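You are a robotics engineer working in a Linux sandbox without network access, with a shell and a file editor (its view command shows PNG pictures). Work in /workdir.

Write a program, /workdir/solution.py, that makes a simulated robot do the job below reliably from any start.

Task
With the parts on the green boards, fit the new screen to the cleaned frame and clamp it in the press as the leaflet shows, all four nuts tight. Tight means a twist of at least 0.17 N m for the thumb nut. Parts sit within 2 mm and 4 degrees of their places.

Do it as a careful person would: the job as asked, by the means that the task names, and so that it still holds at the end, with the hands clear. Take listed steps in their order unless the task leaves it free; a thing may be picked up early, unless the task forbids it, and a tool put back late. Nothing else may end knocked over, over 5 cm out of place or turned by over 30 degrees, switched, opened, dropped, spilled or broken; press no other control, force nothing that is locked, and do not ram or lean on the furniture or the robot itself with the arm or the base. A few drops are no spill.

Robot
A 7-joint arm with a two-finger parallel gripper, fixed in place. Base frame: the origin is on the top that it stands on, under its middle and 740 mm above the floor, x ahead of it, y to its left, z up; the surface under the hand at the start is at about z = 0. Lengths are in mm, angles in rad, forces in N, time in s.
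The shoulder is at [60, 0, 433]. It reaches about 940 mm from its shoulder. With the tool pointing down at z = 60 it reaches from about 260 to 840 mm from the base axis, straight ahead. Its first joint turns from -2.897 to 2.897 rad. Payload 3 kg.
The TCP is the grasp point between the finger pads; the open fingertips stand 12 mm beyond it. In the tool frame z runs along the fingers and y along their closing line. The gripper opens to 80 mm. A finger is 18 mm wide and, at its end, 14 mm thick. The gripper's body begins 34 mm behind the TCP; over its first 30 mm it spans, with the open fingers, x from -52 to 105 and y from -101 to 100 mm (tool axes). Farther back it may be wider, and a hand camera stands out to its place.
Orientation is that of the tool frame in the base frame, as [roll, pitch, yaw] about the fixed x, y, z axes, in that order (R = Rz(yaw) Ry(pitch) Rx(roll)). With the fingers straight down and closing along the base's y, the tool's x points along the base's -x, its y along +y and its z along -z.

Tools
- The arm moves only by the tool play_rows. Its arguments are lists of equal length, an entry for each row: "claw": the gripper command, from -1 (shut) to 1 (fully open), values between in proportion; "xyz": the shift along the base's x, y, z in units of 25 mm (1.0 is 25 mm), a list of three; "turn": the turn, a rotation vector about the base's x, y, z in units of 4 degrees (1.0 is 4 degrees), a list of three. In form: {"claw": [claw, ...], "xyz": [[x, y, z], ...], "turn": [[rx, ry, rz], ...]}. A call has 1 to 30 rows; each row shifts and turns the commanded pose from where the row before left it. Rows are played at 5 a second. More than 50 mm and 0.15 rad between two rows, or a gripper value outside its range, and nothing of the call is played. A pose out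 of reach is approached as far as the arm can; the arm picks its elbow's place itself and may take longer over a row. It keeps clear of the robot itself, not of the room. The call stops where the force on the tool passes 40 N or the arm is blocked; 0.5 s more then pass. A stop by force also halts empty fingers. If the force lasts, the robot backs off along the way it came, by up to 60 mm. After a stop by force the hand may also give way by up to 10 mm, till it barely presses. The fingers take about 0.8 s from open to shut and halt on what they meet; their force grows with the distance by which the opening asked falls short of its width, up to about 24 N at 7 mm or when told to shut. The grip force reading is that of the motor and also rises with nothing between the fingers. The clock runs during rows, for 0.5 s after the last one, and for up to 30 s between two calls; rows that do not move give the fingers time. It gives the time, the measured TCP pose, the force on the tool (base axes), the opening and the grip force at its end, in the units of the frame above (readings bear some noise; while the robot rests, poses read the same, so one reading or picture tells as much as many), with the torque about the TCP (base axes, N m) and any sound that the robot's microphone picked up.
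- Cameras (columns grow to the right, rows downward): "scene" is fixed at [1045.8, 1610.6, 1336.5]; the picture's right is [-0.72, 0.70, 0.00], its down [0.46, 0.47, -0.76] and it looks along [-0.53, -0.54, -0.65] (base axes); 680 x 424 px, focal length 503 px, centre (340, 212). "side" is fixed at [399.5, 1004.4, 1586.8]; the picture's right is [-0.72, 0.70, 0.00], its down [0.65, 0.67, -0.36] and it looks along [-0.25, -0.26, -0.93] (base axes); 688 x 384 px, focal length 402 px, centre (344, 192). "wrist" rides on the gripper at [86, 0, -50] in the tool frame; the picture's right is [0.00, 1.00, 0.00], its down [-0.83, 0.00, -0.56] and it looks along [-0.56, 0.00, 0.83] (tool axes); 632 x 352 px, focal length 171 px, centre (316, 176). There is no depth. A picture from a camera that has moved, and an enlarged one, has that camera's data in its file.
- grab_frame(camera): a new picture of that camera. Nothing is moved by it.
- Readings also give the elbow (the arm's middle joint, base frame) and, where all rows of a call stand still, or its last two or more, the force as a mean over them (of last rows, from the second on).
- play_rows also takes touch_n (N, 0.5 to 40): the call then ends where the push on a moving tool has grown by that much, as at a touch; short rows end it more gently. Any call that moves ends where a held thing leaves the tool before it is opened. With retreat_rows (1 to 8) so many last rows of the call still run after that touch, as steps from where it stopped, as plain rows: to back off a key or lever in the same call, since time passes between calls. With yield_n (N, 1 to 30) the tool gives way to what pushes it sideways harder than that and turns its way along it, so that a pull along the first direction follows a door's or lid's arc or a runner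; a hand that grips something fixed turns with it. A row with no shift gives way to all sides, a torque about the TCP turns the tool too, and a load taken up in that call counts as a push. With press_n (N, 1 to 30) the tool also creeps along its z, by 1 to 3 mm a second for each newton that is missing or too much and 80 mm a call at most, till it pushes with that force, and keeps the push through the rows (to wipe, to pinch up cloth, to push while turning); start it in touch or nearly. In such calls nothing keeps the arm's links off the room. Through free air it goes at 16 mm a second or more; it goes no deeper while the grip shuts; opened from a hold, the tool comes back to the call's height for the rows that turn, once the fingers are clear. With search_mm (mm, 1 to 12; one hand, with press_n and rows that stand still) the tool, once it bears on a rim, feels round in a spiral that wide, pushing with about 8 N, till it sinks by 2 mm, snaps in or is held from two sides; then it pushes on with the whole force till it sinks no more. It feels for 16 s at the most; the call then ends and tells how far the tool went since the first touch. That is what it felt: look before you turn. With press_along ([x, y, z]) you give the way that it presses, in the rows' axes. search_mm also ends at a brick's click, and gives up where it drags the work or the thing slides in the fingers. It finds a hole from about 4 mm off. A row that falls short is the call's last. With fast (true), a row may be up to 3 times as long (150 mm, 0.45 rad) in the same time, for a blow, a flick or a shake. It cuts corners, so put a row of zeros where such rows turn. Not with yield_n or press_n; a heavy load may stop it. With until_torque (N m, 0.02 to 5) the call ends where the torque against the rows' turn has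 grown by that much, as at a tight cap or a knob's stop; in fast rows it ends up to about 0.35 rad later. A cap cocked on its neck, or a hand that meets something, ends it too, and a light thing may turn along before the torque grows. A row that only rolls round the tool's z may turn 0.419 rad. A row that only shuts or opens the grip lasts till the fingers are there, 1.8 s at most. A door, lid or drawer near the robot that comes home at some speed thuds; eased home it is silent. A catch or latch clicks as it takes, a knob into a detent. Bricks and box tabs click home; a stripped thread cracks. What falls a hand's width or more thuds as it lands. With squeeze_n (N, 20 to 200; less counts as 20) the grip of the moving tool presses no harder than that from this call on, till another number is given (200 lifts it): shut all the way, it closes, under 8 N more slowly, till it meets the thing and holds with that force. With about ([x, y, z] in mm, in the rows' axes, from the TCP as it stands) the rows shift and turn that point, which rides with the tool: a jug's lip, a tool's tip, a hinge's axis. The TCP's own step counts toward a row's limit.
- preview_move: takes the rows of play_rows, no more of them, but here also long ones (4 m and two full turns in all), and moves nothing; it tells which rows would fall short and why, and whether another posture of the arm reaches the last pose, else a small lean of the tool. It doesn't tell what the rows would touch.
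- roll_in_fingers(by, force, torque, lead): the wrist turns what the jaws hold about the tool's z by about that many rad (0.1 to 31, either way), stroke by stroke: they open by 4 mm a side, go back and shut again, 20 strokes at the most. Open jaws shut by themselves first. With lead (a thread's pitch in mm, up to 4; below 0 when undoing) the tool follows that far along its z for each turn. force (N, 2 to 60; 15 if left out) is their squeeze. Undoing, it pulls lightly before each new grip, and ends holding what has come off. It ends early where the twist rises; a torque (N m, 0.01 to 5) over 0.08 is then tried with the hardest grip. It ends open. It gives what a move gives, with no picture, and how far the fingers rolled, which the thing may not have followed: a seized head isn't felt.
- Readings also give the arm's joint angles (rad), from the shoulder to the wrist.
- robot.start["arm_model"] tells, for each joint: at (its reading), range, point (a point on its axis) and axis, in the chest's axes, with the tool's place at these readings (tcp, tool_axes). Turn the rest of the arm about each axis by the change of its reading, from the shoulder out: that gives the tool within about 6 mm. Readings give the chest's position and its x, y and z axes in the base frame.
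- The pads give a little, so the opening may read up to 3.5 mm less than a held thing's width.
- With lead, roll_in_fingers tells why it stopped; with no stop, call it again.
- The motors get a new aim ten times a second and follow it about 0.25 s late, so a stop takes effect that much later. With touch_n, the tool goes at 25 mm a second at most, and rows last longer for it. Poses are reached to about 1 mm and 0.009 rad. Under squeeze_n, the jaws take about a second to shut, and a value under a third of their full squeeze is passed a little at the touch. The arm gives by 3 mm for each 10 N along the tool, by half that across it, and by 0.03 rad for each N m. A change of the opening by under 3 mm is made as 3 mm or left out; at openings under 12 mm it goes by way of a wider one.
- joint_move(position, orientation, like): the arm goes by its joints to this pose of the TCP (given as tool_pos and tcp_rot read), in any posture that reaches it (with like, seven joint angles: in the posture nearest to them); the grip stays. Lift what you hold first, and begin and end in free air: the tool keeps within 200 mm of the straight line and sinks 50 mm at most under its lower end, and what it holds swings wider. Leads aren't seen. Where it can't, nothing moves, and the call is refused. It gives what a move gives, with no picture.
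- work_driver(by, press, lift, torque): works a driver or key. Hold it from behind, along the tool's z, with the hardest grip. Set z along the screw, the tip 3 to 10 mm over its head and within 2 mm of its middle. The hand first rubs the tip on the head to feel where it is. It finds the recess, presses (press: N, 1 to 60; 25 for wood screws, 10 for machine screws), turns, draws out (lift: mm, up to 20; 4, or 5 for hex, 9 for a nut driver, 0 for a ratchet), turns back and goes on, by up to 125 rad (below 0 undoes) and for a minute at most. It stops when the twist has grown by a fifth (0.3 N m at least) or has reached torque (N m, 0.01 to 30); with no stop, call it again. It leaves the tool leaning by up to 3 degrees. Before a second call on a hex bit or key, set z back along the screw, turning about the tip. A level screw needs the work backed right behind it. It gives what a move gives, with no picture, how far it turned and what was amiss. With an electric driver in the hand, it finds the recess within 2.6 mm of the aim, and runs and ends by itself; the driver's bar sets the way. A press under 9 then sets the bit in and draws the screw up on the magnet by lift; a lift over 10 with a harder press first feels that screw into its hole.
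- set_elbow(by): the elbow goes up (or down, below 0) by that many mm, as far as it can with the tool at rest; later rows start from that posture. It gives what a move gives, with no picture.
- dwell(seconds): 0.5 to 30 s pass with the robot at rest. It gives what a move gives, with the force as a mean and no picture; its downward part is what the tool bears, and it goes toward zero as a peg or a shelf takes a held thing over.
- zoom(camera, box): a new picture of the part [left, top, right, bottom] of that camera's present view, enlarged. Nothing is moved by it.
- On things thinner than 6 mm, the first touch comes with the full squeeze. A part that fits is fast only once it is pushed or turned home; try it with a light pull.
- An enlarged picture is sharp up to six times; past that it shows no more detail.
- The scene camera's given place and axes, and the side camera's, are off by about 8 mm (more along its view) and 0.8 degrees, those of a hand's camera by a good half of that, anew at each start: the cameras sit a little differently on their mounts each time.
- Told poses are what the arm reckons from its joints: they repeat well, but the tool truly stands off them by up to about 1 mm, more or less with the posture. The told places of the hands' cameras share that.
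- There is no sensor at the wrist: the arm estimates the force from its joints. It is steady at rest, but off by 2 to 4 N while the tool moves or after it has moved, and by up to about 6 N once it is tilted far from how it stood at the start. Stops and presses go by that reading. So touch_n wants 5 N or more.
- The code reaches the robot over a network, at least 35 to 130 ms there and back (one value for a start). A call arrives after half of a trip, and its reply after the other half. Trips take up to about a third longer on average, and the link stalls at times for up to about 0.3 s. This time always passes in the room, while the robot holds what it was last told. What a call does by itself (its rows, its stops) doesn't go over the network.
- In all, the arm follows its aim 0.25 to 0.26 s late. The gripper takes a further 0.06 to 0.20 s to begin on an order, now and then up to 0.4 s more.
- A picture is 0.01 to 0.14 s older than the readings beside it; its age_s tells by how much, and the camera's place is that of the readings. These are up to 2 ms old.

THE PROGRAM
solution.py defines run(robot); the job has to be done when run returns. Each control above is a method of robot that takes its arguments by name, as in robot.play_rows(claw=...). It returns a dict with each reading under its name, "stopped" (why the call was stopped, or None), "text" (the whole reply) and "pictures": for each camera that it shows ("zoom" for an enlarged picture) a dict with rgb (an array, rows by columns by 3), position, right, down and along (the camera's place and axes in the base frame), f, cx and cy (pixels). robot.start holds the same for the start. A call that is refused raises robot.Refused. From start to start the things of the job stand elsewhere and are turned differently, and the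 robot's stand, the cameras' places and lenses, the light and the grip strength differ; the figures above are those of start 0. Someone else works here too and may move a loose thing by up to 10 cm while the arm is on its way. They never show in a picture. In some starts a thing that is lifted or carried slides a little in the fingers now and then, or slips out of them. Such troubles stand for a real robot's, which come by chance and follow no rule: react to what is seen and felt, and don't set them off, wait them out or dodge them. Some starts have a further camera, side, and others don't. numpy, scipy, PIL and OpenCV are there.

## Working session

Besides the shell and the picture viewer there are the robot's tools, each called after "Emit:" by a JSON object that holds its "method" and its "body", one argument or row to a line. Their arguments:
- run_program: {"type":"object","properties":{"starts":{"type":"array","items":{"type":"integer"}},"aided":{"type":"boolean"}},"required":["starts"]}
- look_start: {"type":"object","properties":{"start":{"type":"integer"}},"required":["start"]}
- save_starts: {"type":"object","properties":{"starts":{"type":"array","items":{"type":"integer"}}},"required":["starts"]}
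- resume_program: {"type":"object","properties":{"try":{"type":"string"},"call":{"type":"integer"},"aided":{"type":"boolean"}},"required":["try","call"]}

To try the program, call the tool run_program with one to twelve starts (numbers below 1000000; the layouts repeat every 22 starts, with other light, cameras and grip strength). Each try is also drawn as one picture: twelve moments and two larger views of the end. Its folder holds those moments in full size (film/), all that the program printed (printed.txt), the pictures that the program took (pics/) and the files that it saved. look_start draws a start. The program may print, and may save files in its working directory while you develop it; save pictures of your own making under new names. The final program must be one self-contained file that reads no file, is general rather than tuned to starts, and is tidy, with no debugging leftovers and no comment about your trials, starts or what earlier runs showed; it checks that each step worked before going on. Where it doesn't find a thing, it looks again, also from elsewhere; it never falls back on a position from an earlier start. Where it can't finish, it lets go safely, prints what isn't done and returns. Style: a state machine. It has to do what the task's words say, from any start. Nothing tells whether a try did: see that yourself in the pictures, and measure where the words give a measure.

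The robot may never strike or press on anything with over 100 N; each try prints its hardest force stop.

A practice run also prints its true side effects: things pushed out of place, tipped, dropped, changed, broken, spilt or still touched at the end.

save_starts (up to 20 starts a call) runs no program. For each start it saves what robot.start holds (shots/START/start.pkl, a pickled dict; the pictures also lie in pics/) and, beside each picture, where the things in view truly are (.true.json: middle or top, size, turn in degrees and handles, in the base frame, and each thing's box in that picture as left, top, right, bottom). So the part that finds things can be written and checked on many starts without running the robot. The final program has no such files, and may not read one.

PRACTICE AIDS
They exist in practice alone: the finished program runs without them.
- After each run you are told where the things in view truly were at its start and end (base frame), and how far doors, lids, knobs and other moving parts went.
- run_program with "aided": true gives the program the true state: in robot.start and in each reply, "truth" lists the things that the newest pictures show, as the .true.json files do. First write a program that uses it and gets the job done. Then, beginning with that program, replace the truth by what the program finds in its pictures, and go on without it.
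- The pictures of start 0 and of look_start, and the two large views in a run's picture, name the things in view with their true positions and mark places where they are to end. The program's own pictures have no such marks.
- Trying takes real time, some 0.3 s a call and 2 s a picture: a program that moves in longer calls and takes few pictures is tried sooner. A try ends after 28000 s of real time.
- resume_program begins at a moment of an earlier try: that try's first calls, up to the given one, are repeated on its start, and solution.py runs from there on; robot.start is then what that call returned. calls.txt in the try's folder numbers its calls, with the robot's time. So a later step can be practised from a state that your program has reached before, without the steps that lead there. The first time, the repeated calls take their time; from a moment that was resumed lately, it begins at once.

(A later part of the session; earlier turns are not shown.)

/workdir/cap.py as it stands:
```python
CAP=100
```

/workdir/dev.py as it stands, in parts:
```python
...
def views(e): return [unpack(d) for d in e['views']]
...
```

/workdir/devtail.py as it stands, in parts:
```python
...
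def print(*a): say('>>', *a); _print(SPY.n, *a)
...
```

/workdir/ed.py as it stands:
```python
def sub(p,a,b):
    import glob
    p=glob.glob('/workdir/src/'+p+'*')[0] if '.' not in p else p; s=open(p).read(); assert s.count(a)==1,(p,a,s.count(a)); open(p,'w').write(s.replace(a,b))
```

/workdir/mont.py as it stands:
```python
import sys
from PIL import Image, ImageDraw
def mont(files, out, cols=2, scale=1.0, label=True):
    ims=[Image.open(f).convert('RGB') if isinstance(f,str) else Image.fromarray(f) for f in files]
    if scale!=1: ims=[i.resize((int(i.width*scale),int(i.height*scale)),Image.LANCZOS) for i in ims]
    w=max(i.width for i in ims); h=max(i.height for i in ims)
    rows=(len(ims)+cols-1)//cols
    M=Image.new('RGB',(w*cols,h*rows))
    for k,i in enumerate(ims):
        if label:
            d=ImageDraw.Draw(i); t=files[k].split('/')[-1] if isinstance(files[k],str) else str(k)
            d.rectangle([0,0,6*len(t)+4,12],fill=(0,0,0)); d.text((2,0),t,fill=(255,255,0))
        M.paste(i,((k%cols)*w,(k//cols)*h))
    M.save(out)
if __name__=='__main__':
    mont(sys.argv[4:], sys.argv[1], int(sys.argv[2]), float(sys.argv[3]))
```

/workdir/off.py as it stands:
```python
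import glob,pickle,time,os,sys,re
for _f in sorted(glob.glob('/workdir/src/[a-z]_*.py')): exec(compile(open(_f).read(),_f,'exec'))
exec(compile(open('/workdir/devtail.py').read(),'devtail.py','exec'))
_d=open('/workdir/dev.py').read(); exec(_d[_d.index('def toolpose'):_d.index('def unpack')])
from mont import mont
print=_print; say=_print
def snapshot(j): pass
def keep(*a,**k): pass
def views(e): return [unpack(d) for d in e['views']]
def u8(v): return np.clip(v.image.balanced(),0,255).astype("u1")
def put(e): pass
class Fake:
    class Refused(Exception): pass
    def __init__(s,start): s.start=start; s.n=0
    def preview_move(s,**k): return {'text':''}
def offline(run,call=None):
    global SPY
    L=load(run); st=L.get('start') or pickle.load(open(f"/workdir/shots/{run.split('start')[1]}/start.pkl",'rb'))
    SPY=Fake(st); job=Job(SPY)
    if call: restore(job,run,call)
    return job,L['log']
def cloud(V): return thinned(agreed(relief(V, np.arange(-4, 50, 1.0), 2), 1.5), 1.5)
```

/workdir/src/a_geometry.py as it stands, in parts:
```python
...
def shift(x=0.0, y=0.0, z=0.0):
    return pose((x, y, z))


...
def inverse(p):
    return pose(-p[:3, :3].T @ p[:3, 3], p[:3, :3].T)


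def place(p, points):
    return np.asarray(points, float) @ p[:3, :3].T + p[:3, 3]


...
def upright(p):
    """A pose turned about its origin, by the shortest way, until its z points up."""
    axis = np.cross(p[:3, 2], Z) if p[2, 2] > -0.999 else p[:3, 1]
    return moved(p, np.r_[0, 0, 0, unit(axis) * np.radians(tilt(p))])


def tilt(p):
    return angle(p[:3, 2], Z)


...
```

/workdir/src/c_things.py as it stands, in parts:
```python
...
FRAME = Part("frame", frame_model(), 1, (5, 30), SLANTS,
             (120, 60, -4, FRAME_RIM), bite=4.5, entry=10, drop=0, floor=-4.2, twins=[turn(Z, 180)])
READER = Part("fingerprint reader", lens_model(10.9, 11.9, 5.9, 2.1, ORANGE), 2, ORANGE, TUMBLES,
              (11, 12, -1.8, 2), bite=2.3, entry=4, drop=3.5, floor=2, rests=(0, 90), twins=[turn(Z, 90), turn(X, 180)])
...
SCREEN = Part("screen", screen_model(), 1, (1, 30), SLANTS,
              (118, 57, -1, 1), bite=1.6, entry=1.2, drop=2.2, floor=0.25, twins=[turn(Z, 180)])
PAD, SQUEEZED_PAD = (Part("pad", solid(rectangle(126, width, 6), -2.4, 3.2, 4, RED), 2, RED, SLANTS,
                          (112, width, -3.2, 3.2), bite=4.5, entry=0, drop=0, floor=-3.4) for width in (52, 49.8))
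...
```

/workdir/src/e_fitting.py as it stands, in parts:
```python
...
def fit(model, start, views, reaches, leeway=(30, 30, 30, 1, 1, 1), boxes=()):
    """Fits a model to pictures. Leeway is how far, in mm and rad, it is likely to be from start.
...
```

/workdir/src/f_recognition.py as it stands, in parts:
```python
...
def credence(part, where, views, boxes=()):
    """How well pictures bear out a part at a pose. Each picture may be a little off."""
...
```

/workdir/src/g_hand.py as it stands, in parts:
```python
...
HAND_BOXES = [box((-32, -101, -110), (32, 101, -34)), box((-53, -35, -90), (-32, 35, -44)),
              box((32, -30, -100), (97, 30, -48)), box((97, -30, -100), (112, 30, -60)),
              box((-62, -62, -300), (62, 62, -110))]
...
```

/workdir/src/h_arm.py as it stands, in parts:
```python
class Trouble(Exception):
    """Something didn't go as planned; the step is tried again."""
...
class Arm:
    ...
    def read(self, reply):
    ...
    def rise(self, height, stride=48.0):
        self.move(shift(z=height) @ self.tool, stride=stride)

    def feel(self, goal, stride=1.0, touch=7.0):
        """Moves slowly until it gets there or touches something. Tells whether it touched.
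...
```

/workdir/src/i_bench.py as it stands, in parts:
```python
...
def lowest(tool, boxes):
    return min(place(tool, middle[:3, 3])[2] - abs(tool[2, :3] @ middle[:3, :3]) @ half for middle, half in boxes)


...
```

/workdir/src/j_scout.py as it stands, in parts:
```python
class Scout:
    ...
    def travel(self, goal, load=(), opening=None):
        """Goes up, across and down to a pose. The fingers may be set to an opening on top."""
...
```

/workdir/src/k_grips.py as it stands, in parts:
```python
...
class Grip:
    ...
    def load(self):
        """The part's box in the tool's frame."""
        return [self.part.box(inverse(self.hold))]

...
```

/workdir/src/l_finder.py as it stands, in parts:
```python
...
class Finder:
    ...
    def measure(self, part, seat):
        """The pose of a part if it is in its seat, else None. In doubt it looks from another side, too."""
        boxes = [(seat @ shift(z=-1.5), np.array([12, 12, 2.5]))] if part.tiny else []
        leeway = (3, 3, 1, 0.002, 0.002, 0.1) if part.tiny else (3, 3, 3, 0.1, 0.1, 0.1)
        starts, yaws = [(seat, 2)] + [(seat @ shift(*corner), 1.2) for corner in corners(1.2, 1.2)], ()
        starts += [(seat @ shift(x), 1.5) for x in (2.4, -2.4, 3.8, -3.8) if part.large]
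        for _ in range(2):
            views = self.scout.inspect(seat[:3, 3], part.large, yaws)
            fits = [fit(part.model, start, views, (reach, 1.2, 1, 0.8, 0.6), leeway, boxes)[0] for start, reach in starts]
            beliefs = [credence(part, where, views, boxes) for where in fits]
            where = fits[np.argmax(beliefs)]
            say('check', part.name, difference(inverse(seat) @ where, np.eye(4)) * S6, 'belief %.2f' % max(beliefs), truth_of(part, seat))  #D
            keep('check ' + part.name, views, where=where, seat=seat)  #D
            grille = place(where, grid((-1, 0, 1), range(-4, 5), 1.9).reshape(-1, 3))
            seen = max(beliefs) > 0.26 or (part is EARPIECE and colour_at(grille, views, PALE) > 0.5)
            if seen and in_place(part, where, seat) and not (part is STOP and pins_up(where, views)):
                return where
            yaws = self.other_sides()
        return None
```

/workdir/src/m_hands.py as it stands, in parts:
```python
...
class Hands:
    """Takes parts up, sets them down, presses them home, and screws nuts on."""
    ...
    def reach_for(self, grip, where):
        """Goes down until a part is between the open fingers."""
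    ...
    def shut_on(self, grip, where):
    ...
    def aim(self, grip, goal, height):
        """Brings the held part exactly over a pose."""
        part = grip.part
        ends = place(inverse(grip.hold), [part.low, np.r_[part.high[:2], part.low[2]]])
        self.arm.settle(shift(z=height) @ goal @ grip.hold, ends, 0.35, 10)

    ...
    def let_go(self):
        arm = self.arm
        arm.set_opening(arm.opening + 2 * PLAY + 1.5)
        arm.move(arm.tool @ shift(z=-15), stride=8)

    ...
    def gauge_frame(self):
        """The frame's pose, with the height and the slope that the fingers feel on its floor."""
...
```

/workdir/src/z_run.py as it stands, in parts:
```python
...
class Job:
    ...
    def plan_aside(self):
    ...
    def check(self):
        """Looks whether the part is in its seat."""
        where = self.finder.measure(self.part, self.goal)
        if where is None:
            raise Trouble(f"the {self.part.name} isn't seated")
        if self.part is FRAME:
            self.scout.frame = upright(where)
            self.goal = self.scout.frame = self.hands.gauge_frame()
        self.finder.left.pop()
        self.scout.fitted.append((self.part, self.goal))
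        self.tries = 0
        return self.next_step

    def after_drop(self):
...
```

View /workdir/v/a.png

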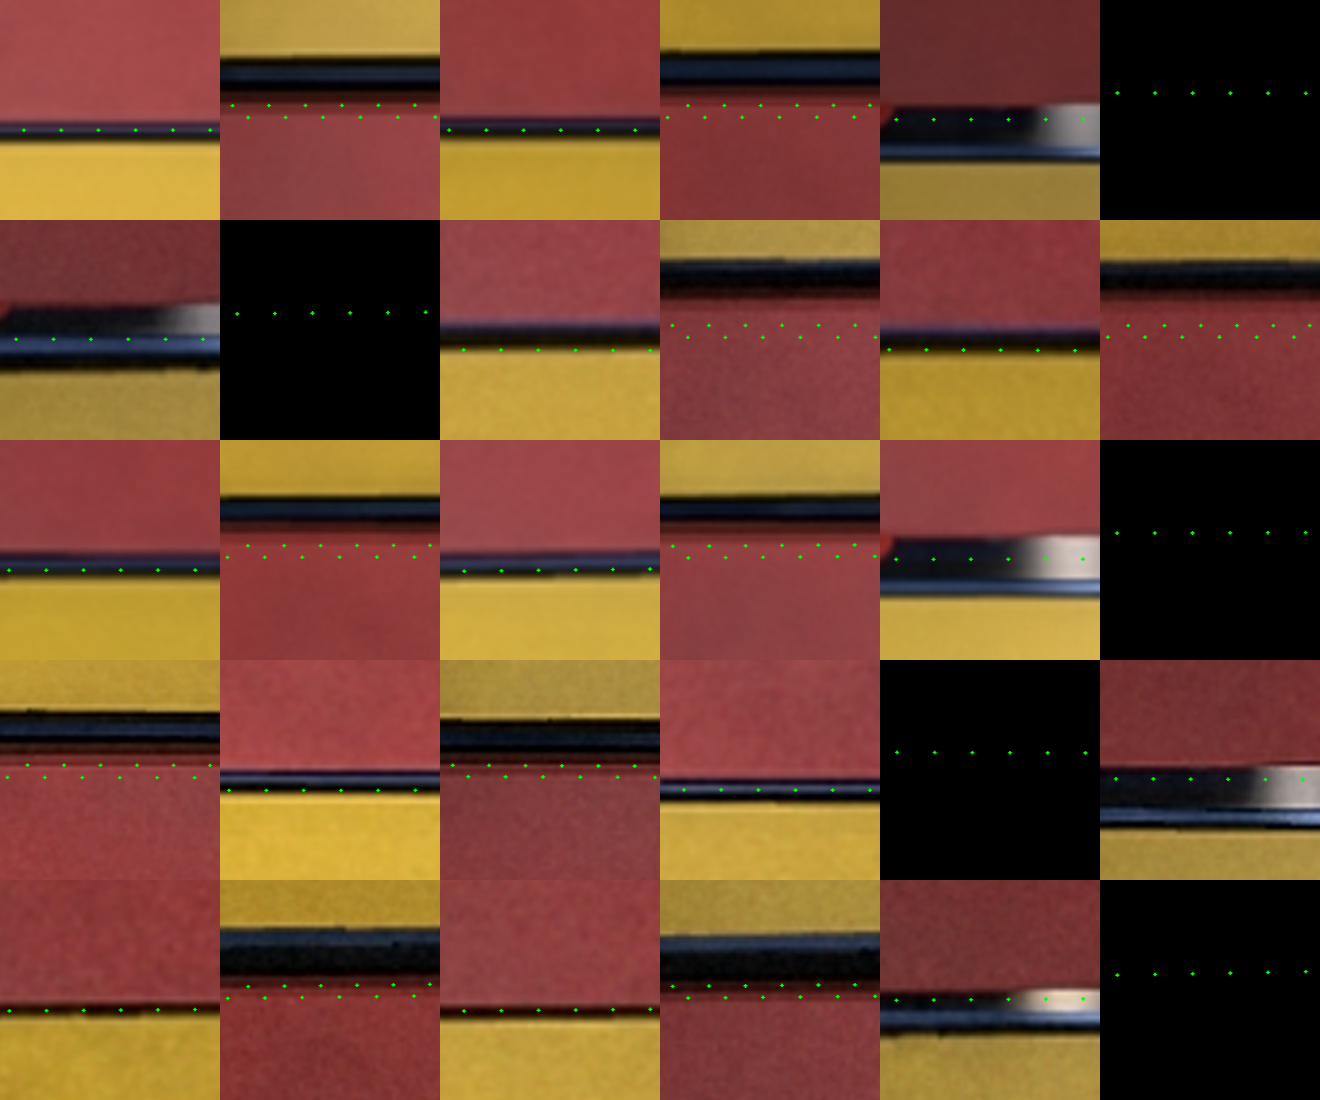

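```bash
cd /workdir; cat > e_.py <<'E'
from ed import sub
sub('l_', '''for x in (2.4, -2.4, 3.8, -3.8) if part.large]''', '''for x in (1.2, -1.2, 2.4, -2.4, 3.8, -3.8) if part.large]''')
sub('l_', '''            fits = [fit(part.model, start, views, (reach, 1.2, 1, 0.8, 0.6), leeway, boxes)[0] for start, reach in starts]
            beliefs = [credence(part, where, views, boxes) for where in fits]
            where = fits[np.argmax(beliefs)]
''', '''            fits = [fit(part.model, start, views, (reach, 1.2, 1, 0.8, 0.6), leeway, boxes) for start, reach in starts]
            beliefs = [credence(part, where, views, boxes) for where, _ in fits]
            where = fits[np.argmax(np.multiply(beliefs, [share if part.large else 1 for _, share in fits]))][0]
''')
sub('z_', '''        """Looks whether the part is in its seat."""
        where = self.finder.measure(self.part, self.goal)
        if where is None:
            raise Trouble(f"the {self.part.name} isn't seated")
        if self.part is FRAME:
            self.scout.frame = upright(where)
            self.goal = self.scout.frame = self.hands.gauge_frame()
        self.finder.left.pop()
        self.scout.fitted.append((self.part, self.goal))
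        self.tries = 0
        return self.next_step
''', '''        """Looks whether the part is in its seat. The frame has some play in the press, so the pad's seat
        is put midway between the middles of the press and the screen."""
        scout, where = self.scout, self.finder.measure(self.part, self.goal)
        if where is None:
            raise Trouble(f"the {self.part.name} isn't seated")
        offset = (where - self.goal)[:3, 3] * (1, 1, 0)
        if self.part is FRAME:
            scout.frame = upright(where)
            self.goal = scout.frame = self.hands.gauge_frame()
        elif self.part is SCREEN:
            scout.frame = shift(*(offset + (scout.press - scout.frame)[:3, 3] * (1, 1, 0)) / 2) @ scout.frame
        elif self.part is PAD and np.linalg.norm(offset) > 0.9 + 0.3 * self.tries:
            self.where = shift(*offset) @ self.goal
            return self.nudge
        self.finder.left.pop()
        scout.fitted.append((self.part, self.goal))
        self.tries = 0
        return self.next_step

    def nudge(self):
        """Takes the pad again just as it was let go, and moves it by as much as it lies off its seat."""
        grip, hands = self.grip, self.hands
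        self.tries += 1
        grip.hold = inverse(self.where) @ self.goal @ grip.hold
        self.scout.travel(self.where @ grip.hold @ shift(z=-25), opening=grip.width + 2 * grip.gap)
        hands.reach_for(grip, self.where)
        hands.shut_on(grip, self.where)
        self.arm.rise(3)
        hands.aim(grip, self.goal, 2)
        self.arm.feel(shift(z=-1) @ self.goal @ grip.hold, 0.7, 6.0)
        hands.let_go()
        return self.check
''')
E
python3 e_.py; ./S 051_start110 505 570; ./S 051_start111 570 615; cat build.sh; ls *.py; cat > q3.py <<'E'
exec(open('t.py').read().split("if __name__")[0])
run='051_start116'
for li in (28,30,32):
  job,L=offline(run,256); e=L[li]; V=views(e); where=e['where']; pts=np.vstack([cloud(V),job.scout.low])
  job.part=READER; job.where=where; job.points=pts; job.seat=job.scout.frame
  t=time.time(); s=job.plan_aside(); print(s.__name__, job.goal[:3,3], tilt(job.goal), lowest(job.goal@job.grip.hold,HAND_BOXES), lowest(where@job.grip.hold,HAND_BOXES), time.time()-t)
E
python3 q3.py
```

```text
 512 L39    thumb (50, 16.5) -0.10
 519 L39    thumb (-50, -16.5) 0.10
 529 L39  check screen [0.8 0.5 0.0 0.4 0.1 0.1] belief 0.67 
 529 L40  STEP 7 pad 
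 529 L40  leads pad [1.35, 0.44, 0.29, 0.26, 0.22]
 536 L40  examine pad [535.6  -7.5  12.2] -> [535.2  -6.0  16.7] tilt 0 belief 0.95 
 536 L41  plan pad cost 3.3 w 52 gap 4 [32.0 -0.0 10.7] lean 0 0
 542 L41    pre [-0.1  0.2  0.1] belief 0.78 
 545 L42    at [-0.0  0.4  0.1] [-0.3 -0.2 -0.2]
 546 L42    shut 48.7 [-0.3  0.3  0.4] [-0.7  0.5  0.1]
 551 L42    slide [ 0.0  0.1 -3.3  0.6 -0.9 -0.4] [73 35 18]
 551 L42    hand [-3.0  0.2  1.5 -0.7 -0.9 -0.3] share 0.61 
 553 L43    above [-0.2  0.1  1.7 -0.0 -0.2  0.1] least 0.0
 554 L43    down False [ 0.2  0.0 -1.0 -0.0  0.2  0.1] [-0.5  0.0  2.0]
 564 L43  check pad [ 0.2  0.2 -0.3  0.5  0.0 -0.4] belief 0.63 
 564 L44  STEP 8 sleeve 
 564 L44  leads sleeve [1.52, 1.46, 1.38, 1.36, 0.67, 0.67, 0.66]
 572 L46  check screen [ 1.8 -1.5  0.6 -0.4  0.3 -0.3] belief 0.64 
 572 L47  STEP 7 pad 
 572 L47  leads pad [1.33, 0.43, 0.33, 0.29, 0.25, 0.22, 0.16]
 579 L47  examine pad [564.3 103.8  12.2] -> [562.9 100.2  16.1] tilt 0 belief 0.91 
 579 L48  plan pad cost 0.2 w 52 gap 4 [-0.0  0.0 10.7] lean 0 0
 584 L48    pre [-0.5  0.1  0.0] belief 0.87 
 587 L49    at [0.2 0.1 0.2] [-0.6  0.4  1.7]
 588 L49    shut 48.6 [0.1 0.1 0.1] [-0.4  0.0  1.5]
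 593 L49    slide [-0.6  0.0 -2.6 -0.1  0.1  0.0] [ 73 109  20]
 593 L49    hand [-1.8  0.0  2.0  0.1  0.1  0.1] share 0.74 
 602 L50    above [-0.1 -0.1  1.3  0.2  0.3  0.1] least 0.0
 603 L50    down False [ 0.2 -0.3 -0.5 -0.2 -0.0  0.1] [-0.1  0.5  0.2]
 613 L50  check pad [-0.0 -0.2  0.2 -0.1 -0.1  0.1] belief 0.67 
 613 L51  STEP 8 sleeve 
 613 L51  leads sleeve [1.53, 1.51, 1.5, 1.37, 0.7, 0.7, 0.68]
#!/bin/bash
# build.sh [final | file...]
cd /workdir
if [ "$1" = final ]; then cat src/[a-z]_*.py | grep -v '#D$' > solution.py; else cat src/[a-z]_*.py devtail.py "$@" > solution.py; fi
python3 -m py_compile solution.py && wc -l solution.py
base.py
cal.py
calls.py
cap.py
chain.py
crop.py
dev.py
dev_cal.py
devtail.py
dry.py
e_.py
ed.py
ev.py
exp.py
grid.py
meas.py
mkset.py
mksurv.py
mont.py
off.py
ortho.py
pre.py
q.py
q2.py
q3.py
q4.py
show.py
solution.py
sv.py
t.py
t2.py
t3.py
t4.py
truthtab.py
plan fingerprint reader cost 42.4 w 12 gap 2 [ -4.8   0.0 -13.9] lean 43 36
  spot [-76.3 246.1 -13.6] tilt 99
pick [373.0 375.0  21.7] 98.99999999222055 10.484127941165895 13.499813357962623 15.519977569580078
plan fingerprint reader cost 42.9 w 12 gap 2 [  4.8  -0.0 -13.9] lean 43 36
  spot [-76.3 246.1 -13.6] tilt 99
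pick [373.0 375.0  21.7] 98.99999999222055 10.484127941165895 11.829692714854719 11.738952875137329
plan fingerprint reader cost 42.7 w 12 gap 2 [  4.8  -0.0 -13.9] lean 44 36
  spot [-76.3 246.1 -13.6] tilt 99
pick [373.0 375.0  21.7] 98.99999999222055 10.484127941165895 11.850456427600207 12.385326147079468
```

```bash
cd /workdir; cat > e_.py <<'E'
from ed import sub
sub('k_', '''range(0, 17, 4)''', '''range(0, 21, 4)''')
sub('z_', '''        self.hands.let_go()
        self.finder.left.append((self.part, self.goal))
        if self.seat is None:''', '''        self.hands.let_go()
        self.finder.left.append((self.part, shift(z=-place(self.goal, self.part.points)[:, 2].min()) @ self.goal))
        if self.seat is None:''')
E
python3 e_.py; cat cap.py; cat > r1.py <<'E'
RESUME = ('051_start116', 374); CAP = 640
def first(job):
    job.next_step()
    job.finder.left = [n for n in job.finder.left if n[0] is not READER] + [(READER, shift(464.7, 320.9, 3.9))]
    return job.locate
_ns = Job.next_step
def next_step(self):
    if len(self.scout.fitted) > 3: return None
    return _ns(self)
Job.next_step = next_step
E
./build.sh r1.py
```

```text
CAP=100
2612 solution.py
```

Emit:
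{"method": "resume_program", "body": {
  "try": "051_start116",
  "call": 374,
  "aided": true
}}

```text
start 116: the program ran to its end; ended at 786 s after 92 calls; force stops 0; side effects: none; picture: runs/052_start116/film.png
truly, at the start (base frame, mm): cleaned phone frame middle [657.0, 547.0, 17.0], turned -133.0 degrees; replacement screen middle [714.0, 494.0, 14.0], turned -133.0 degrees; pressure pad middle [535.0, 66.0, 17.0], turned -45.0 degrees; press plate middle [756.0, 465.0, 30.0], turned 49.0 degrees; end stop middle [530.0, -74.0, 9.0], turned -161.0 degrees; end stop middle [649.0, 142.0, 9.0], turned -95.0 degrees; stop sleeve middle [433.0, 353.0, 8.0], turned 45.0 degrees; stop sleeve middle [283.0, 97.0, 7.0], turned -49.0 degrees; stop sleeve middle [435.0, 252.0, 8.0], turned 144.0 degrees; thumb nut middle [544.0, 364.0, 8.0], turned 13.0 degrees; thumb nut middle [462.0, 278.0, 8.0], turned -44.0 degrees; thumb nut middle [285.0, 245.0, 8.0], turned -146.0 degrees; thumb nut middle [363.0, 304.0, 8.0], turned 14.0 degrees
truly, at the end (base frame, mm): cleaned phone frame middle [601.0, 255.0, 16.0], turned -135.0 degrees; selfie camera middle [399.0, 199.0, 15.0], turned -135.0 degrees; earpiece middle [364.0, 163.0, 15.0], turned -135.0 degrees; fingerprint reader middle [570.0, 223.0, 17.0], turned -135.0 degrees; replacement screen middle [714.0, 494.0, 14.0], turned -133.0 degrees; pressure pad middle [535.0, 66.0, 17.0], turned -45.0 degrees; press plate middle [456.0, 478.0, 16.0], turned 135.0 degrees; end stop middle [655.0, 309.0, 14.0], turned -134.0 degrees; end stop middle [547.0, 201.0, 14.0], turned 45.0 degrees; stop sleeve middle [433.0, 353.0, 8.0], turned 45.0 degrees; stop sleeve middle [283.0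, 97.0, 7.0], turned -49.0 degrees; stop sleeve middle [435.0, 252.0, 8.0], turned 144.0 degrees; thumb nut middle [544.0, 364.0, 8.0], turned 13.0 degrees; thumb nut middle [462.0, 278.0, 8.0], turned -44.0 degrees; thumb nut middle [285.0, 245.0, 8.0], turned -146.0 degrees; thumb nut middle [363.0, 304.0, 8.0], turned 14.0 degrees
peak 201 calls 466 cpu 48 t 786.0
```

```bash
cd /workdir; ./S 052_start116; cat > r2.py <<'E'
RESUME = ('051_start110', 529); CAP = 700
_ns = Job.next_step
def next_step(self):
    if len(self.scout.fitted) > 7: return None
    return _ns(self)
Job.next_step = next_step
_reg = Hands.regard
def regard(self, grip):
    v = _reg(self, grip); grip.hold = shift(1.2, -0.8) @ grip.hold; return v
Hands.regard = regard
E
./build.sh r2.py
```

```text
 375 L2   STEP 3 fingerprint reader 
 382 L2   examine fingerprint reader [464.7 320.9   3.9] -> [464.7 320.7   4.2] tilt 177 belief 0.52 T[-0.7,,0.3,-2.2] t180 y0
 382 L3   plan fingerprint reader cost 42.6 w 12 gap 2 [  4.8  -0.0 -13.9] lean 43 36
 383 L3     spot [-76.3 246.1 -13.6] tilt 99
 388 L3     pre [-0.1  2.3 -0.3] belief 0.85 T[-0.6,-2.0,-2.2] t180 y0
 395 L4     at [-0.4 -0.4 -0.0] [ 0.2  0.5 -1.5]
 396 L4     shut 10.5 [-0.4 -0.4  0.1] [ 0.4  0.4 -1.4]
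 402 L4     down [-1.0 -0.6 -3.0] [1.5 1.3 1.0]
 412 L4   examine fingerprint reader [373.0 375.0   5.7] -> [384.6 369.1   0.5] tilt 0 belief 0.38 T[1.4,0.9,1.5] t0 y0
 421 L5   examine fingerprint reader [384.6 369.1   0.5] -> [385.6 370.2   3.1] tilt 0 belief 0.67 T[,0.4,-0.2,-1.1] t0 y0
 421 L6   plan fingerprint reader cost 1.7 w 12 gap 4 [ 0.0 -0.0 11.7] lean 0 0
 426 L6     pre [ 1.6 -0.2 -0.2] belief 0.68 T[-1.2,,0.0,-1.1] t0 y0
 431 L7     gauge -0.68 lean 0 T[,0.4,-0.2,-1.1] t0 y0
 434 L7     pre [ 0.9 -0.2 -0.2] belief 0.54 T[-0.4,,0.0,-0.4] t0 y0
 437 L8     at [-0.0 -0.2 -0.1] [-0.1 -0.3  0.2]
 438 L8     shut 10.9 [-0.0 -0.1 -0.1] [-0.2 -0.6  0.3]
 444 L8     hand [-0.1 -0.0 -0.1 -0.0  1.1  0.0] share 0.59 T[-0.9,-0.0,-0.6] t0 y0
 444 L9     sight [ 2.0 -0.2 -0.1] 0.43
 447 L9     above [-0.1 -0.2  5.5 -0.1 -0.3 -0.2] least 2.8
 448 L9     down False [-0.2  0.4  2.8 -0.1  0.3  0.5] [-1.1  2.7  3.1]
 457 L9     thumb [-43.9  -0.0] 0.28
 466 L9   check fingerprint reader [-0.3  1.2  0.3 -0.0 -0.0  0.1] belief 0.57 T[,0.7,-0.4,-0.5] t0 y0
2612 solution.py
```

Emit:
{"method": "resume_program", "body": {
  "try": "051_start110",
  "call": 529,
  "aided": true
}}

```text
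start 110: the program ran to its end; ended at 944 s after 71 calls; force stops 0; side effects: none; picture: runs/053_start110/film.png
truly, at the start (base frame, mm): cleaned phone frame middle [680.0, 449.0, 17.0], turned -140.0 degrees; replacement screen middle [730.0, 390.0, 14.0], turned -140.0 degrees; pressure pad middle [535.0, -5.0, 17.0], turned -45.0 degrees; press plate middle [802.0, 364.0, 29.0], turned -122.0 degrees; end stop middle [487.0, 237.0, 9.0], turned -176.0 degrees; end stop middle [451.0, -63.0, 13.0], turned 85.0 degrees; stop sleeve middle [478.0, 144.0, 8.0], turned -2.0 degrees; thumb nut middle [720.0, 110.0, 8.0], turned -21.0 degrees; thumb nut middle [772.0, 155.0, 8.0], turned -173.0 degrees; thumb nut middle [540.0, 346.0, 8.0], turned -110.0 degrees; thumb nut middle [437.0, 180.0, 12.0], turned -47.0 degrees
truly, at the end (base frame, mm): cleaned phone frame middle [601.0, 185.0, 16.0], turned -135.0 degrees; replacement screen middle [602.0, 185.0, 20.0], turned -135.0 degrees; pressure pad middle [601.0, 184.0, 24.0], turned -135.0 degrees; press plate middle [482.0, 457.0, 16.0], turned 46.0 degrees; end stop middle [547.0, 130.0, 14.0], turned -135.0 degrees; end stop middle [656.0, 238.0, 14.0], turned -135.0 degrees; stop sleeve middle [528.0, 278.0, 8.0], turned -15.0 degrees; thumb nut middle [720.0, 110.0, 8.0], turned -21.0 degrees; thumb nut middle [772.0, 155.0, 8.0], turned -173.0 degrees; thumb nut middle [540.0, 346.0, 8.0], turned -110.0 degrees; thumb nut middle [437.0, 180.0, 12.0], turned -47.0 degrees; narrow green parts board middle [744.0, 373.0, 7.0], turned -140.0 degrees; leaflet middle [816.0, -2.0, 133.0], turned -135.0 degrees; wide green parts board middle [448.0, 9.0, 7.0], turned -135.0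 degrees
peak 193 calls 600 cpu 23 t 944.1
```

```bash
cd /workdir; W=200 ./S 053_start110; cat old/../runs/051_start110/printed.txt | tail -3; python3 - <<'E'
exec(open('off.py').read())
L=load('053_start110',('check pad',))
for e in L['log']:
    if e['tag']=='check pad':
        for t in e['truth']:
            if t['name'] in ('pressure pad','replacement screen','cleaned phone frame','end stop') or 'press' in t['name']: print(t['name'],t['centre'],place(inverse(e['seat']),t['centre']))
E
```

```text
 530 L2   STEP 7 pad 
 530 L2   leads pad [1.35, 0.44, 0.29, 0.26, 0.22]
 537 L2   examine pad [535.6  -7.5  12.2] -> [535.3  -5.8  16.1] tilt 0 belief 0.97 T[-0.3,,0.8,,0.9] t0 y0
 537 L3   plan pad cost 0.2 w 52 gap 4 [-0.0  0.0 10.7] lean 0 0
 542 L3     pre [-0.2 -0.2 -0.0] belief 0.87 T[-0.0,,1.0,,0.9] t0 y0
 546 L4     at [ 0.1  0.2 -0.1] [ 0.1  1.2 -0.2]
 547 L4     shut 48.7 [-0.0  0.1 -0.1] [-0.3  0.9 -0.2]
 552 L4     slide [ 0.3 -0.0  0.4  0.1 -0.5 -0.4] [114 114   8]
 552 L4     hand [-0.0 -0.0 -0.2 -0.2 -0.7  0.1] share 0.69 
 561 L5     above [-0.1 -0.2  1.8 -0.0 -0.2  0.1] least 0.0
 562 L5     down False [-0.1 -0.4 -0.1 -0.1 -0.2 -0.0] [-2.4  0.4  1.5]
 573 L5   check pad [ 1.2 -1.2 -0.4 -0.4 -0.1 -0.0] belief 0.74 T[,1.3,,1.2,-0.2] t0 y0
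 580 L6     at [ 0.0  0.2 -0.1] [ 0.1  0.8 -0.5]
 581 L6     shut 48.7 [-0.0  0.5  0.1] [-0.2  1.1 -0.7]
 600 L6   check pad [-0.2  0.6 -0.4 -0.2  0.0  0.3] belief 0.78 T[-0.7,,1.2,-0.2] t0 y0
1168 The screen is fitted and clamped.
peak 251 calls 1169 cpu 491 t 2295.5
cleaned phone frame [601.0, 185.0, 16.0] [ 1.1  2.1 -8.2]
replacement screen [602.0, 185.0, 20.0] [ 1.8  1.4 -4.2]
pressure pad [603.0, 184.0, 24.0] [ 1.8 -0.0 -0.2]
press plate [482.0, 457.0, 16.0] [108.5 278.9  -8.9]
end stop [547.0, 130.0, 14.0] [-76.0   1.1  -9.9]
end stop [656.0, 238.0, 14.0] [ 77.4   0.9 -10.5]
cleaned phone frame [601.0, 185.0, 16.0] [ 1.1  2.1 -8.2]
replacement screen [602.0, 185.0, 20.0] [ 1.8  1.4 -4.2]
pressure pad [601.0, 184.0, 24.0] [ 0.4  1.4 -0.2]
press plate [482.0, 457.0, 16.0] [108.5 278.9  -8.9]
end stop [547.0, 130.0, 14.0] [-76.0   1.1  -9.9]
end stop [656.0, 238.0, 14.0] [ 77.4   0.9 -10.5]
```

```bash
cd /workdir; ./build.sh; cp -r src old/src_054
```

```text
2602 solution.py
```

Emit:
{"method": "run_program", "body": {
  "starts": [120,121,126,128,123,129]
}}

```text
start 120: the program ran to its end; ended at 1476 s after 803 calls; force stops 1, the hardest at 40 N; side effects: none; picture: runs/054_start120/film.png
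truly, at the start (base frame, mm): cleaned phone frame middle [177.0, 783.0, 17.0], turned -90.0 degrees; replacement screen middle [255.0, 782.0, 15.0], turned -90.0 degrees; pressure pad middle [332.0, 375.0, 17.0], turned 0.0 degrees; press plate middle [303.0, 713.0, 29.0], turned 88.0 degrees; end stop middle [484.0, 299.0, 9.0], turned 60.0 degrees; end stop middle [43.0, 381.0, 9.0], turned -176.0 degrees; stop sleeve middle [340.0, 514.0, 8.0], turned -27.0 degrees; thumb nut middle [375.0, 315.0, 13.0], turned 106.0 degrees; thumb nut middle [383.0, 604.0, 8.0], turned 53.0 degrees; thumb nut middle [278.0, 312.0, 13.0], turned 74.0 degrees; thumb nut middle [276.0, 260.0, 13.0], turned 149.0 degrees; wide green parts board middle [260.0, 323.0, 7.0], turned -90.0 degrees; board cover plate middle [290.0, 157.0, 14.0], turned -90.0 degrees; camera glass middle [365.0, 135.0, 15.0], turned -90.0 degrees; green main board middle [220.0, 165.0, 15.0], turned -90.0 degrees; small blue parts board middle [260.0, 135.0, 7.0], turned -90.0 degrees
truly, at the end (base frame, mm): cleaned phone frame middle [245.0, 556.0, 16.0], turned -90.0 degrees; selfie camera middle [142.0, 373.0, 15.0], turned -90.0 degrees; earpiece middle [142.0, 323.0, 15.0], turned -89.0 degrees; fingerprint reader middle [245.0, 512.0, 17.0], turned 90.0 degrees; replacement screen middle [255.0, 782.0, 14.0], turned -90.0 degrees; pressure pad middle [332.0, 375.0, 17.0], turned 0.0 degrees; press plate middle [-46.0, 613.0, 16.0], turned -150.0 degrees; end stop middle [245.0, 632.0, 14.0], turned 90.0 degrees; end stop middle [245.0, 478.0, 14.0], turned 90.0 degrees; stop sleeve middle [157.0, 495.0, 8.0], turned 160.0 degrees; stop sleeve middle [340.0, 514.0, 8.0], turned -27.0 degrees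; thumb nut middle [375.0, 315.0, 13.0], turned 106.0 degrees; thumb nut middle [383.0, 604.0, 8.0], turned 53.0 degrees; thumb nut middle [278.0, 312.0, 13.0], turned 74.0 degrees; thumb nut middle [276.0, 260.0, 13.0], turned 149.0 degrees; leaflet middle [529.0, 575.0, 133.0], turned -90.0 degrees
84 Trouble: the part has left the fingers
368 Trouble: the part has left the fingers
435 Trouble: there is no way to take hold of the earpiece
508 Trouble: the fingers didn't shut on the earpiece
594 Trouble: there is no way to take hold of the earpiece
608 Trouble: there is no way to take hold of the earpiece
728 Trouble: the earpiece isn't where it was
771 Trouble: there is no way to take hold of the earpiece
    return None not in ways and self.arm.can_follow(sum(ways[:count], []))
                                ~~~~~~~~~~~~~~~~~~~^^^^^^^^^^^^^^^^^^^^^^^
  File "solution.py", line 1111, in can_follow
    reply = self.robot.preview_move(claw=[self.claw] * len(rows), xyz=(rows[:, :3] / 25).tolist(),
                                    turn=(np.degrees(rows[:, 3:]) / 4).tolist())
  File "solution.py", line 2564, in call
    if s.n > CAP or time.process_time() > CPUCAP: raise RuntimeError('dev cap')
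                                                  ^^^^^^^^^^^^^^^^^^^^^^^^^^^^^
RuntimeError: dev cap

peak 285 calls 803 cpu 1490 t 1475.9

start 121: the program ran to its end; ended at 2248 s after 1180 calls; force stops 0; side effects: none; picture: runs/054_start121/film.png
truly, at the start (base frame, mm): cleaned phone frame middle [563.0, 472.0, 17.0], turned -120.0 degrees; selfie camera middle [364.0, 163.0, 15.0], turned -135.0 degrees; earpiece middle [329.0, 128.0, 15.0], turned -135.0 degrees; fingerprint reader middle [310.0, -77.0, 11.0], turned -44.0 degrees; replacement screen middle [630.0, 433.0, 14.0], turned -120.0 degrees; pressure pad middle [500.0, 31.0, 17.0], turned -45.0 degrees; press plate middle [761.0, 449.0, 25.0], turned -100.0 degrees; end stop middle [627.0, 162.0, 9.0], turned 129.0 degrees; end stop middle [526.0, -120.0, 9.0], turned -40.0 degrees; stop sleeve middle [591.0, 118.0, 8.0], turned 26.0 degrees; stop sleeve middle [387.0, 243.0, 8.0], turned -51.0 degrees; stop sleeve middle [649.0, 88.0, 8.0], turned 3.0 degrees; thumb nut middle [342.0, 329.0, 8.0], turned -60.0 degrees; thumb nut middle [445.0, 252.0, 8.0], turned -50.0 degrees; thumb nut middle [299.0, 370.0, 8.0], turned 139.0 degrees; thumb nut middle [602.0, 60.0, 8.0], turned 114.0 degrees
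truly, at the end (base frame, mm): cleaned phone frame middle [567.0, 220.0, 16.0], turned -135.0 degrees; replacement screen middle [567.0, 220.0, 20.0], turned -135.0 degrees; pressure pad middle [566.0, 220.0, 24.0], turned -135.0 degrees; press plate middle [566.0, 219.0, 43.0], turned 45.0 degrees; end stop middle [511.0, 165.0, 14.0], turned 45.0 degrees; end stop middle [620.0, 274.0, 14.0], turned 45.0 degrees; stop sleeve middle [574.0, 285.0, 20.0], turned -74.0 degrees; stop sleeve middle [632.0, 227.0, 20.0], turned 173.0 degrees; stop sleeve middle [500.0, 211.0, 20.0], turned -41.0 degrees; thumb nut middle [500.0, 212.0, 43.0], turned 101.0 degrees; thumb nut middle [573.0, 285.0, 43.0], turned -39.0 degrees; thumb nut middle [631.0, 227.0, 43.0], turned 168.0 degrees; thumb nut middle [558.0, 154.0, 43.0], turned 119.0 degrees; narrow green parts board middle [649.0, 422.0, 7.0], turned -120.0 degrees; leaflet middle [780.0, 33.0, 133.0], turned -135.0 degrees; wide green parts board middle [412.0, 45.0, 7.0], turned -135.0 degrees
83 Trouble: the part has left the fingers
542 Trouble: the part has left the fingers
1006 Trouble: the part has left the fingers
1179 The screen is fitted and clamped.
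peak 250 calls 1180 cpu 483 t 2248.3

start 126: the program ran to its end; ended at 2116 s after 1389 calls; force stops 0; side effects: none; picture: runs/054_start126/film.png
truly, at the start (base frame, mm): cleaned phone frame middle [139.0, 791.0, 17.0], turned -103.0 degrees; fingerprint reader middle [362.0, 128.0, 7.0], turned -127.0 degrees; replacement screen middle [215.0, 774.0, 14.0], turned -103.0 degrees; pressure pad middle [393.0, 324.0, 17.0], turned 1.0 degrees; press plate middle [187.0, 489.0, 22.0], turned 99.0 degrees; end stop middle [372.0, 412.0, 8.0], turned 160.0 degrees; end stop middle [251.0, 346.0, 14.0], turned 80.0 degrees; stop sleeve middle [424.0, 419.0, 8.0], turned -145.0 degrees; stop sleeve middle [433.0, 557.0, 8.0], turned -155.0 degrees; thumb nut middle [455.0, 227.0, 13.0], turned 129.0 degrees; thumb nut middle [38.0, 399.0, 8.0], turned 81.0 degrees; thumb nut middle [365.0, 468.0, 8.0], turned -105.0 degrees; thumb nut middle [132.0, 353.0, 8.0], turned -42.0 degrees; camera glass middle [399.0, 85.0, 15.0], turned -83.0 degrees; board cover plate middle [322.0, 98.0, 14.0], turned -83.0 degrees; wide green parts board middle [322.0, 270.0, 7.0], turned -89.0 degrees
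truly, at the end (base frame, mm): cleaned phone frame middle [252.0, 613.0, 29.0], turned -102.0 degrees; selfie camera middle [203.0, 317.0, 15.0], turned -89.0 degrees; earpiece middle [204.0, 267.0, 15.0], turned -89.0 degrees; fingerprint reader middle [362.0, 128.0, 7.0], turned -127.0 degrees; replacement screen middle [215.0, 774.0, 14.0], turned -103.0 degrees; pressure pad middle [393.0, 324.0, 17.0], turned 1.0 degrees; press plate middle [36.0, 524.0, 16.0], turned 90.0 degrees; end stop middle [295.0, 581.0, 14.0], turned -90.0 degrees; end stop middle [295.0, 429.0, 14.0], turned 90.0 degrees; stop sleeve middle [424.0, 419.0, 8.0], turned -145.0 degrees; stop sleeve middle [433.0, 557.0, 8.0], turned -155.0 degrees; stop sleeve middle [181.0, 348.0, 13.0], turned -115.0 degrees; stop sleeve middle [246.0, 308.0, 13.0], turned -98.0 degrees; thumb nut middle [455.0, 227.0, 13.0], turned 129.0 degrees; thumb nut middle [38.0, 399.0, 8.0], turned 81.0 degrees; thumb nut middle [365.0, 468.0, 8.0], turned -105.0 degrees
256 Trouble: the part has left the fingers
611 Trouble: no frame is to be found
737 Trouble: there is no clear way
1002 Trouble: there is no clear way
1135 Trouble: there is no clear way
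1260 Trouble: there is no clear way
1388 Trouble: there is no clear way
1388 Not done: the frame, the fingerprint reader, the earpiece, the selfie camera, the screen, the pad, the sleeve, the sleeve, the sleeve, the sleeve, the plate, the thumb nut, the thumb nut, the thumb nut, the thumb nut, the last tightening of the nuts
peak 419 calls 1389 cpu 967 t 2116.0

start 128: the program ran to its end; ended at 1686 s after 866 calls; force stops 0; side effects: none; picture: runs/054_start128/film.png
truly, at the start (base frame, mm): cleaned phone frame middle [627.0, 438.0, 17.0], turned -112.0 degrees; replacement screen middle [700.0, 409.0, 21.0], turned -112.0 degrees; pressure pad middle [480.0, 38.0, 17.0], turned -47.0 degrees; press plate middle [762.0, 462.0, 27.0], turned -106.0 degrees; end stop middle [322.0, 26.0, 14.0], turned 166.0 degrees; end stop middle [293.0, 93.0, 14.0], turned -2.0 degrees; stop sleeve middle [540.0, 318.0, 8.0], turned -118.0 degrees; stop sleeve middle [498.0, 370.0, 8.0], turned 12.0 degrees; stop sleeve middle [453.0, 231.0, 8.0], turned 97.0 degrees; stop sleeve middle [548.0, 98.0, 8.0], turned 87.0 degrees; thumb nut middle [426.0, 266.0, 8.0], turned 148.0 degrees; thumb nut middle [644.0, 126.0, 8.0], turned 135.0 degrees; thumb nut middle [425.0, 139.0, 13.0], turned -60.0 degrees; wide green parts board middle [393.0, 55.0, 7.0], turned -137.0 degrees; leaflet middle [785.0, 63.0, 133.0], turned -135.0 degrees; narrow green parts board middle [720.0, 400.0, 7.0], turned -112.0 degrees
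truly, at the end (base frame, mm): cleaned phone frame middle [566.0, 220.0, 16.0], turned -135.0 degrees; fingerprint reader middle [536.0, 188.0, 17.0], turned -135.0 degrees; replacement screen middle [700.0, 408.0, 14.0], turned -112.0 degrees; pressure pad middle [480.0, 38.0, 17.0], turned -47.0 degrees; press plate middle [461.0, 465.0, 16.0], turned -166.0 degrees; end stop middle [511.0, 165.0, 14.0], turned -135.0 degrees; end stop middle [620.0, 274.0, 14.0], turned 45.0 degrees; stop sleeve middle [540.0, 318.0, 8.0], turned -118.0 degrees; stop sleeve middle [453.0, 231.0, 8.0], turned 97.0 degrees; stop sleeve middle [548.0, 98.0, 8.0], turned 87.0 degrees; thumb nut middle [644.0, 126.0, 8.0], turned 135.0 degrees; thumb nut middle [425.0, 139.0, 13.0], turned -60.0 degrees; leaflet middle [785.0, 63.0, 133.0], turned -135.0 degrees; narrow green parts board middle [720.0, 400.0, 7.0], turned -112.0 degrees; wide green parts board middle [393.0, 55.0, 7.0], turned -137.0 degrees
368 Trouble: the fingers didn't get down beside the earpiece
432 Trouble: something is in the way beside the earpiece
454 Trouble: something is in the way beside the earpiece
474 Trouble: the earpiece isn't where it was
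496 Trouble: something is in the way beside the earpiece
518 Trouble: the earpiece isn't where it was
539 Trouble: the earpiece isn't where it was
606 Trouble: the earpiece isn't where it was
628 Trouble: the earpiece isn't where it was
708 Trouble: the earpiece isn't where it was
724 Trouble: there is no way to take hold of the earpiece
832 Trouble: there is no way to take hold of the earpiece
    return None not in ways and self.arm.can_follow(sum(ways[:count], []))
                                ~~~~~~~~~~~~~~~~~~~^^^^^^^^^^^^^^^^^^^^^^^
  File "solution.py", line 1111, in can_follow
    reply = self.robot.preview_move(claw=[self.claw] * len(rows), xyz=(rows[:, :3] / 25).tolist(),
                                    turn=(np.degrees(rows[:, 3:]) / 4).tolist())
  File "solution.py", line 2564, in call
    if s.n > CAP or time.process_time() > CPUCAP: raise RuntimeError('dev cap')
                                                  ^^^^^^^^^^^^^^^^^^^^^^^^^^^^^
RuntimeError: dev cap

peak 261 calls 866 cpu 1406 t 1685.4

start 123: the program ran to its end; ended at 2311 s after 1180 calls; force stops 0; side effects: none; picture: runs/054_start123/film.png
truly, at the start (base frame, mm): cleaned phone frame middle [110.0, 774.0, 17.0], turned -61.0 degrees; replacement screen middle [178.0, 812.0, 14.0], turned -61.0 degrees; pressure pad middle [382.0, 425.0, 17.0], turned 0.0 degrees; press plate middle [217.0, 807.0, 30.0], turned 106.0 degrees; end stop middle [252.0, 358.0, 14.0], turned -128.0 degrees; end stop middle [215.0, 582.0, 9.0], turned -123.0 degrees; stop sleeve middle [234.0, 404.0, 13.0], turned 40.0 degrees; stop sleeve middle [408.0, 590.0, 8.0], turned 104.0 degrees; stop sleeve middle [265.0, 281.0, 13.0], turned -70.0 degrees; thumb nut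 middle [558.0, 361.0, 8.0], turned -40.0 degrees; thumb nut middle [175.0, 466.0, 13.0], turned 77.0 degrees; thumb nut middle [99.0, 571.0, 8.0], turned 36.0 degrees; thumb nut middle [131.0, 330.0, 8.0], turned 128.0 degrees; wide green parts board middle [310.0, 373.0, 7.0], turned -90.0 degrees
truly, at the end (base frame, mm): cleaned phone frame middle [295.0, 606.0, 16.0], turned -90.0 degrees; replacement screen middle [295.0, 606.0, 20.0], turned -90.0 degrees; pressure pad middle [296.0, 606.0, 24.0], turned 90.0 degrees; press plate middle [294.0, 605.0, 43.0], turned -90.0 degrees; end stop middle [295.0, 682.0, 14.0], turned -90.0 degrees; end stop middle [295.0, 528.0, 14.0], turned -90.0 degrees; stop sleeve middle [254.0, 553.0, 20.0], turned 172.0 degrees; stop sleeve middle [336.0, 553.0, 20.0], turned -92.0 degrees; stop sleeve middle [336.0, 657.0, 20.0], turned 112.0 degrees; thumb nut middle [558.0, 361.0, 8.0], turned -40.0 degrees; thumb nut middle [336.0, 553.0, 43.0], turned 125.0 degrees; thumb nut middle [254.0, 657.0, 43.0], turned 88.0 degrees; thumb nut middle [254.0, 553.0, 43.0], turned -105.0 degrees; wide green parts board middle [310.0, 373.0, 7.0], turned -90.0 degrees; board cover plate middle [340.0, 207.0, 14.0], turned -90.0 degrees; green main board middle [270.0, 215.0, 15.0], turned -90.0 degrees
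156 Trouble: the end stop isn't where it was
232 Trouble: the end stop isn't where it was
838 Trouble: the part has left the fingers
1127 Trouble: there is no way to take hold of the thumb nut
1147 Trouble: there is no way to take hold of the thumb nut
1159 Trouble: there is no way to take hold of the thumb nut
1180 Trouble: there is no way to take hold of the thumb nut
    return None not in ways and self.arm.can_follow(sum(ways[:count], []))
                                ~~~~~~~~~~~~~~~~~~~^^^^^^^^^^^^^^^^^^^^^^^
  File "solution.py", line 1111, in can_follow
    reply = self.robot.preview_move(claw=[self.claw] * len(rows), xyz=(rows[:, :3] / 25).tolist(),
                                    turn=(np.degrees(rows[:, 3:]) / 4).tolist())
  File "solution.py", line 2564, in call
    if s.n > CAP or time.process_time() > CPUCAP: raise RuntimeError('dev cap')
                                                  ^^^^^^^^^^^^^^^^^^^^^^^^^^^^^
RuntimeError: dev cap

peak 235 calls 1180 cpu 1520 t 2310.9

start 129: the program ran to its end; ended at 923 s after 563 calls; force stops 0; side effects: none; picture: runs/054_start129/film.png
truly, at the start (base frame, mm): cleaned phone frame middle [485.0, -686.0, 17.0], turned 133.0 degrees; replacement screen middle [428.0, -740.0, 14.0], turned 133.0 degrees; pressure pad middle [30.0, -500.0, 17.0], turned -135.0 degrees; press plate middle [391.0, -780.0, 30.0], turned -9.0 degrees; end stop middle [193.0, -253.0, 9.0], turned 67.0 degrees; end stop middle [129.0, -402.0, 14.0], turned -33.0 degrees; stop sleeve middle [416.0, -539.0, 8.0], turned -64.0 degrees; thumb nut middle [-99.0, -566.0, 8.0], turned 49.0 degrees; thumb nut middle [381.0, -287.0, 8.0], turned 150.0 degrees; thumb nut middle [126.0, -599.0,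 8.0], turned -150.0 degrees; thumb nut middle [158.0, -477.0, 8.0], turned 85.0 degrees
truly, at the end (base frame, mm): cleaned phone frame middle [219.0, -566.0, 16.0], turned 135.0 degrees; replacement screen middle [428.0, -740.0, 14.0], turned 133.0 degrees; pressure pad middle [30.0, -500.0, 17.0], turned -135.0 degrees; press plate middle [386.0, -443.0, 16.0], turned 16.0 degrees; end stop middle [165.0, -511.0, 14.0], turned 135.0 degrees; end stop middle [273.0, -620.0, 14.0], turned 135.0 degrees; stop sleeve middle [416.0, -539.0, 8.0], turned -64.0 degrees; thumb nut middle [-99.0, -566.0, 8.0], turned 49.0 degrees; thumb nut middle [381.0, -287.0, 8.0], turned 150.0 degrees; thumb nut middle [126.0, -599.0, 8.0], turned -150.0 degrees; thumb nut middle [159.0, -475.0, 8.0], turned 82.0 degrees; narrow green parts board middle [412.0, -755.0, 7.0], turned 133.0 degrees; leaflet middle [76.0, -806.0, 133.0], turned 134.0 degrees; wide green parts board middle [45.0, -412.0, 7.0], turned 135.0 degrees
159 Trouble: the end stop isn't where it was
527 Trouble: there is no way to take hold of the screen
534 Trouble: there is no way to take hold of the screen
541 Trouble: there is no way to take hold of the screen
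548 Trouble: there is no way to take hold of the screen
555 Trouble: there is no way to take hold of the screen
562 Trouble: there is no way to take hold of the screen
562 Not done: the screen, the pad, the sleeve, the sleeve, the sleeve, the sleeve, the plate, the thumb nut, the thumb nut, the thumb nut, the thumb nut, the last tightening of the nuts
peak 254 calls 563 cpu 411 t 922.8
```

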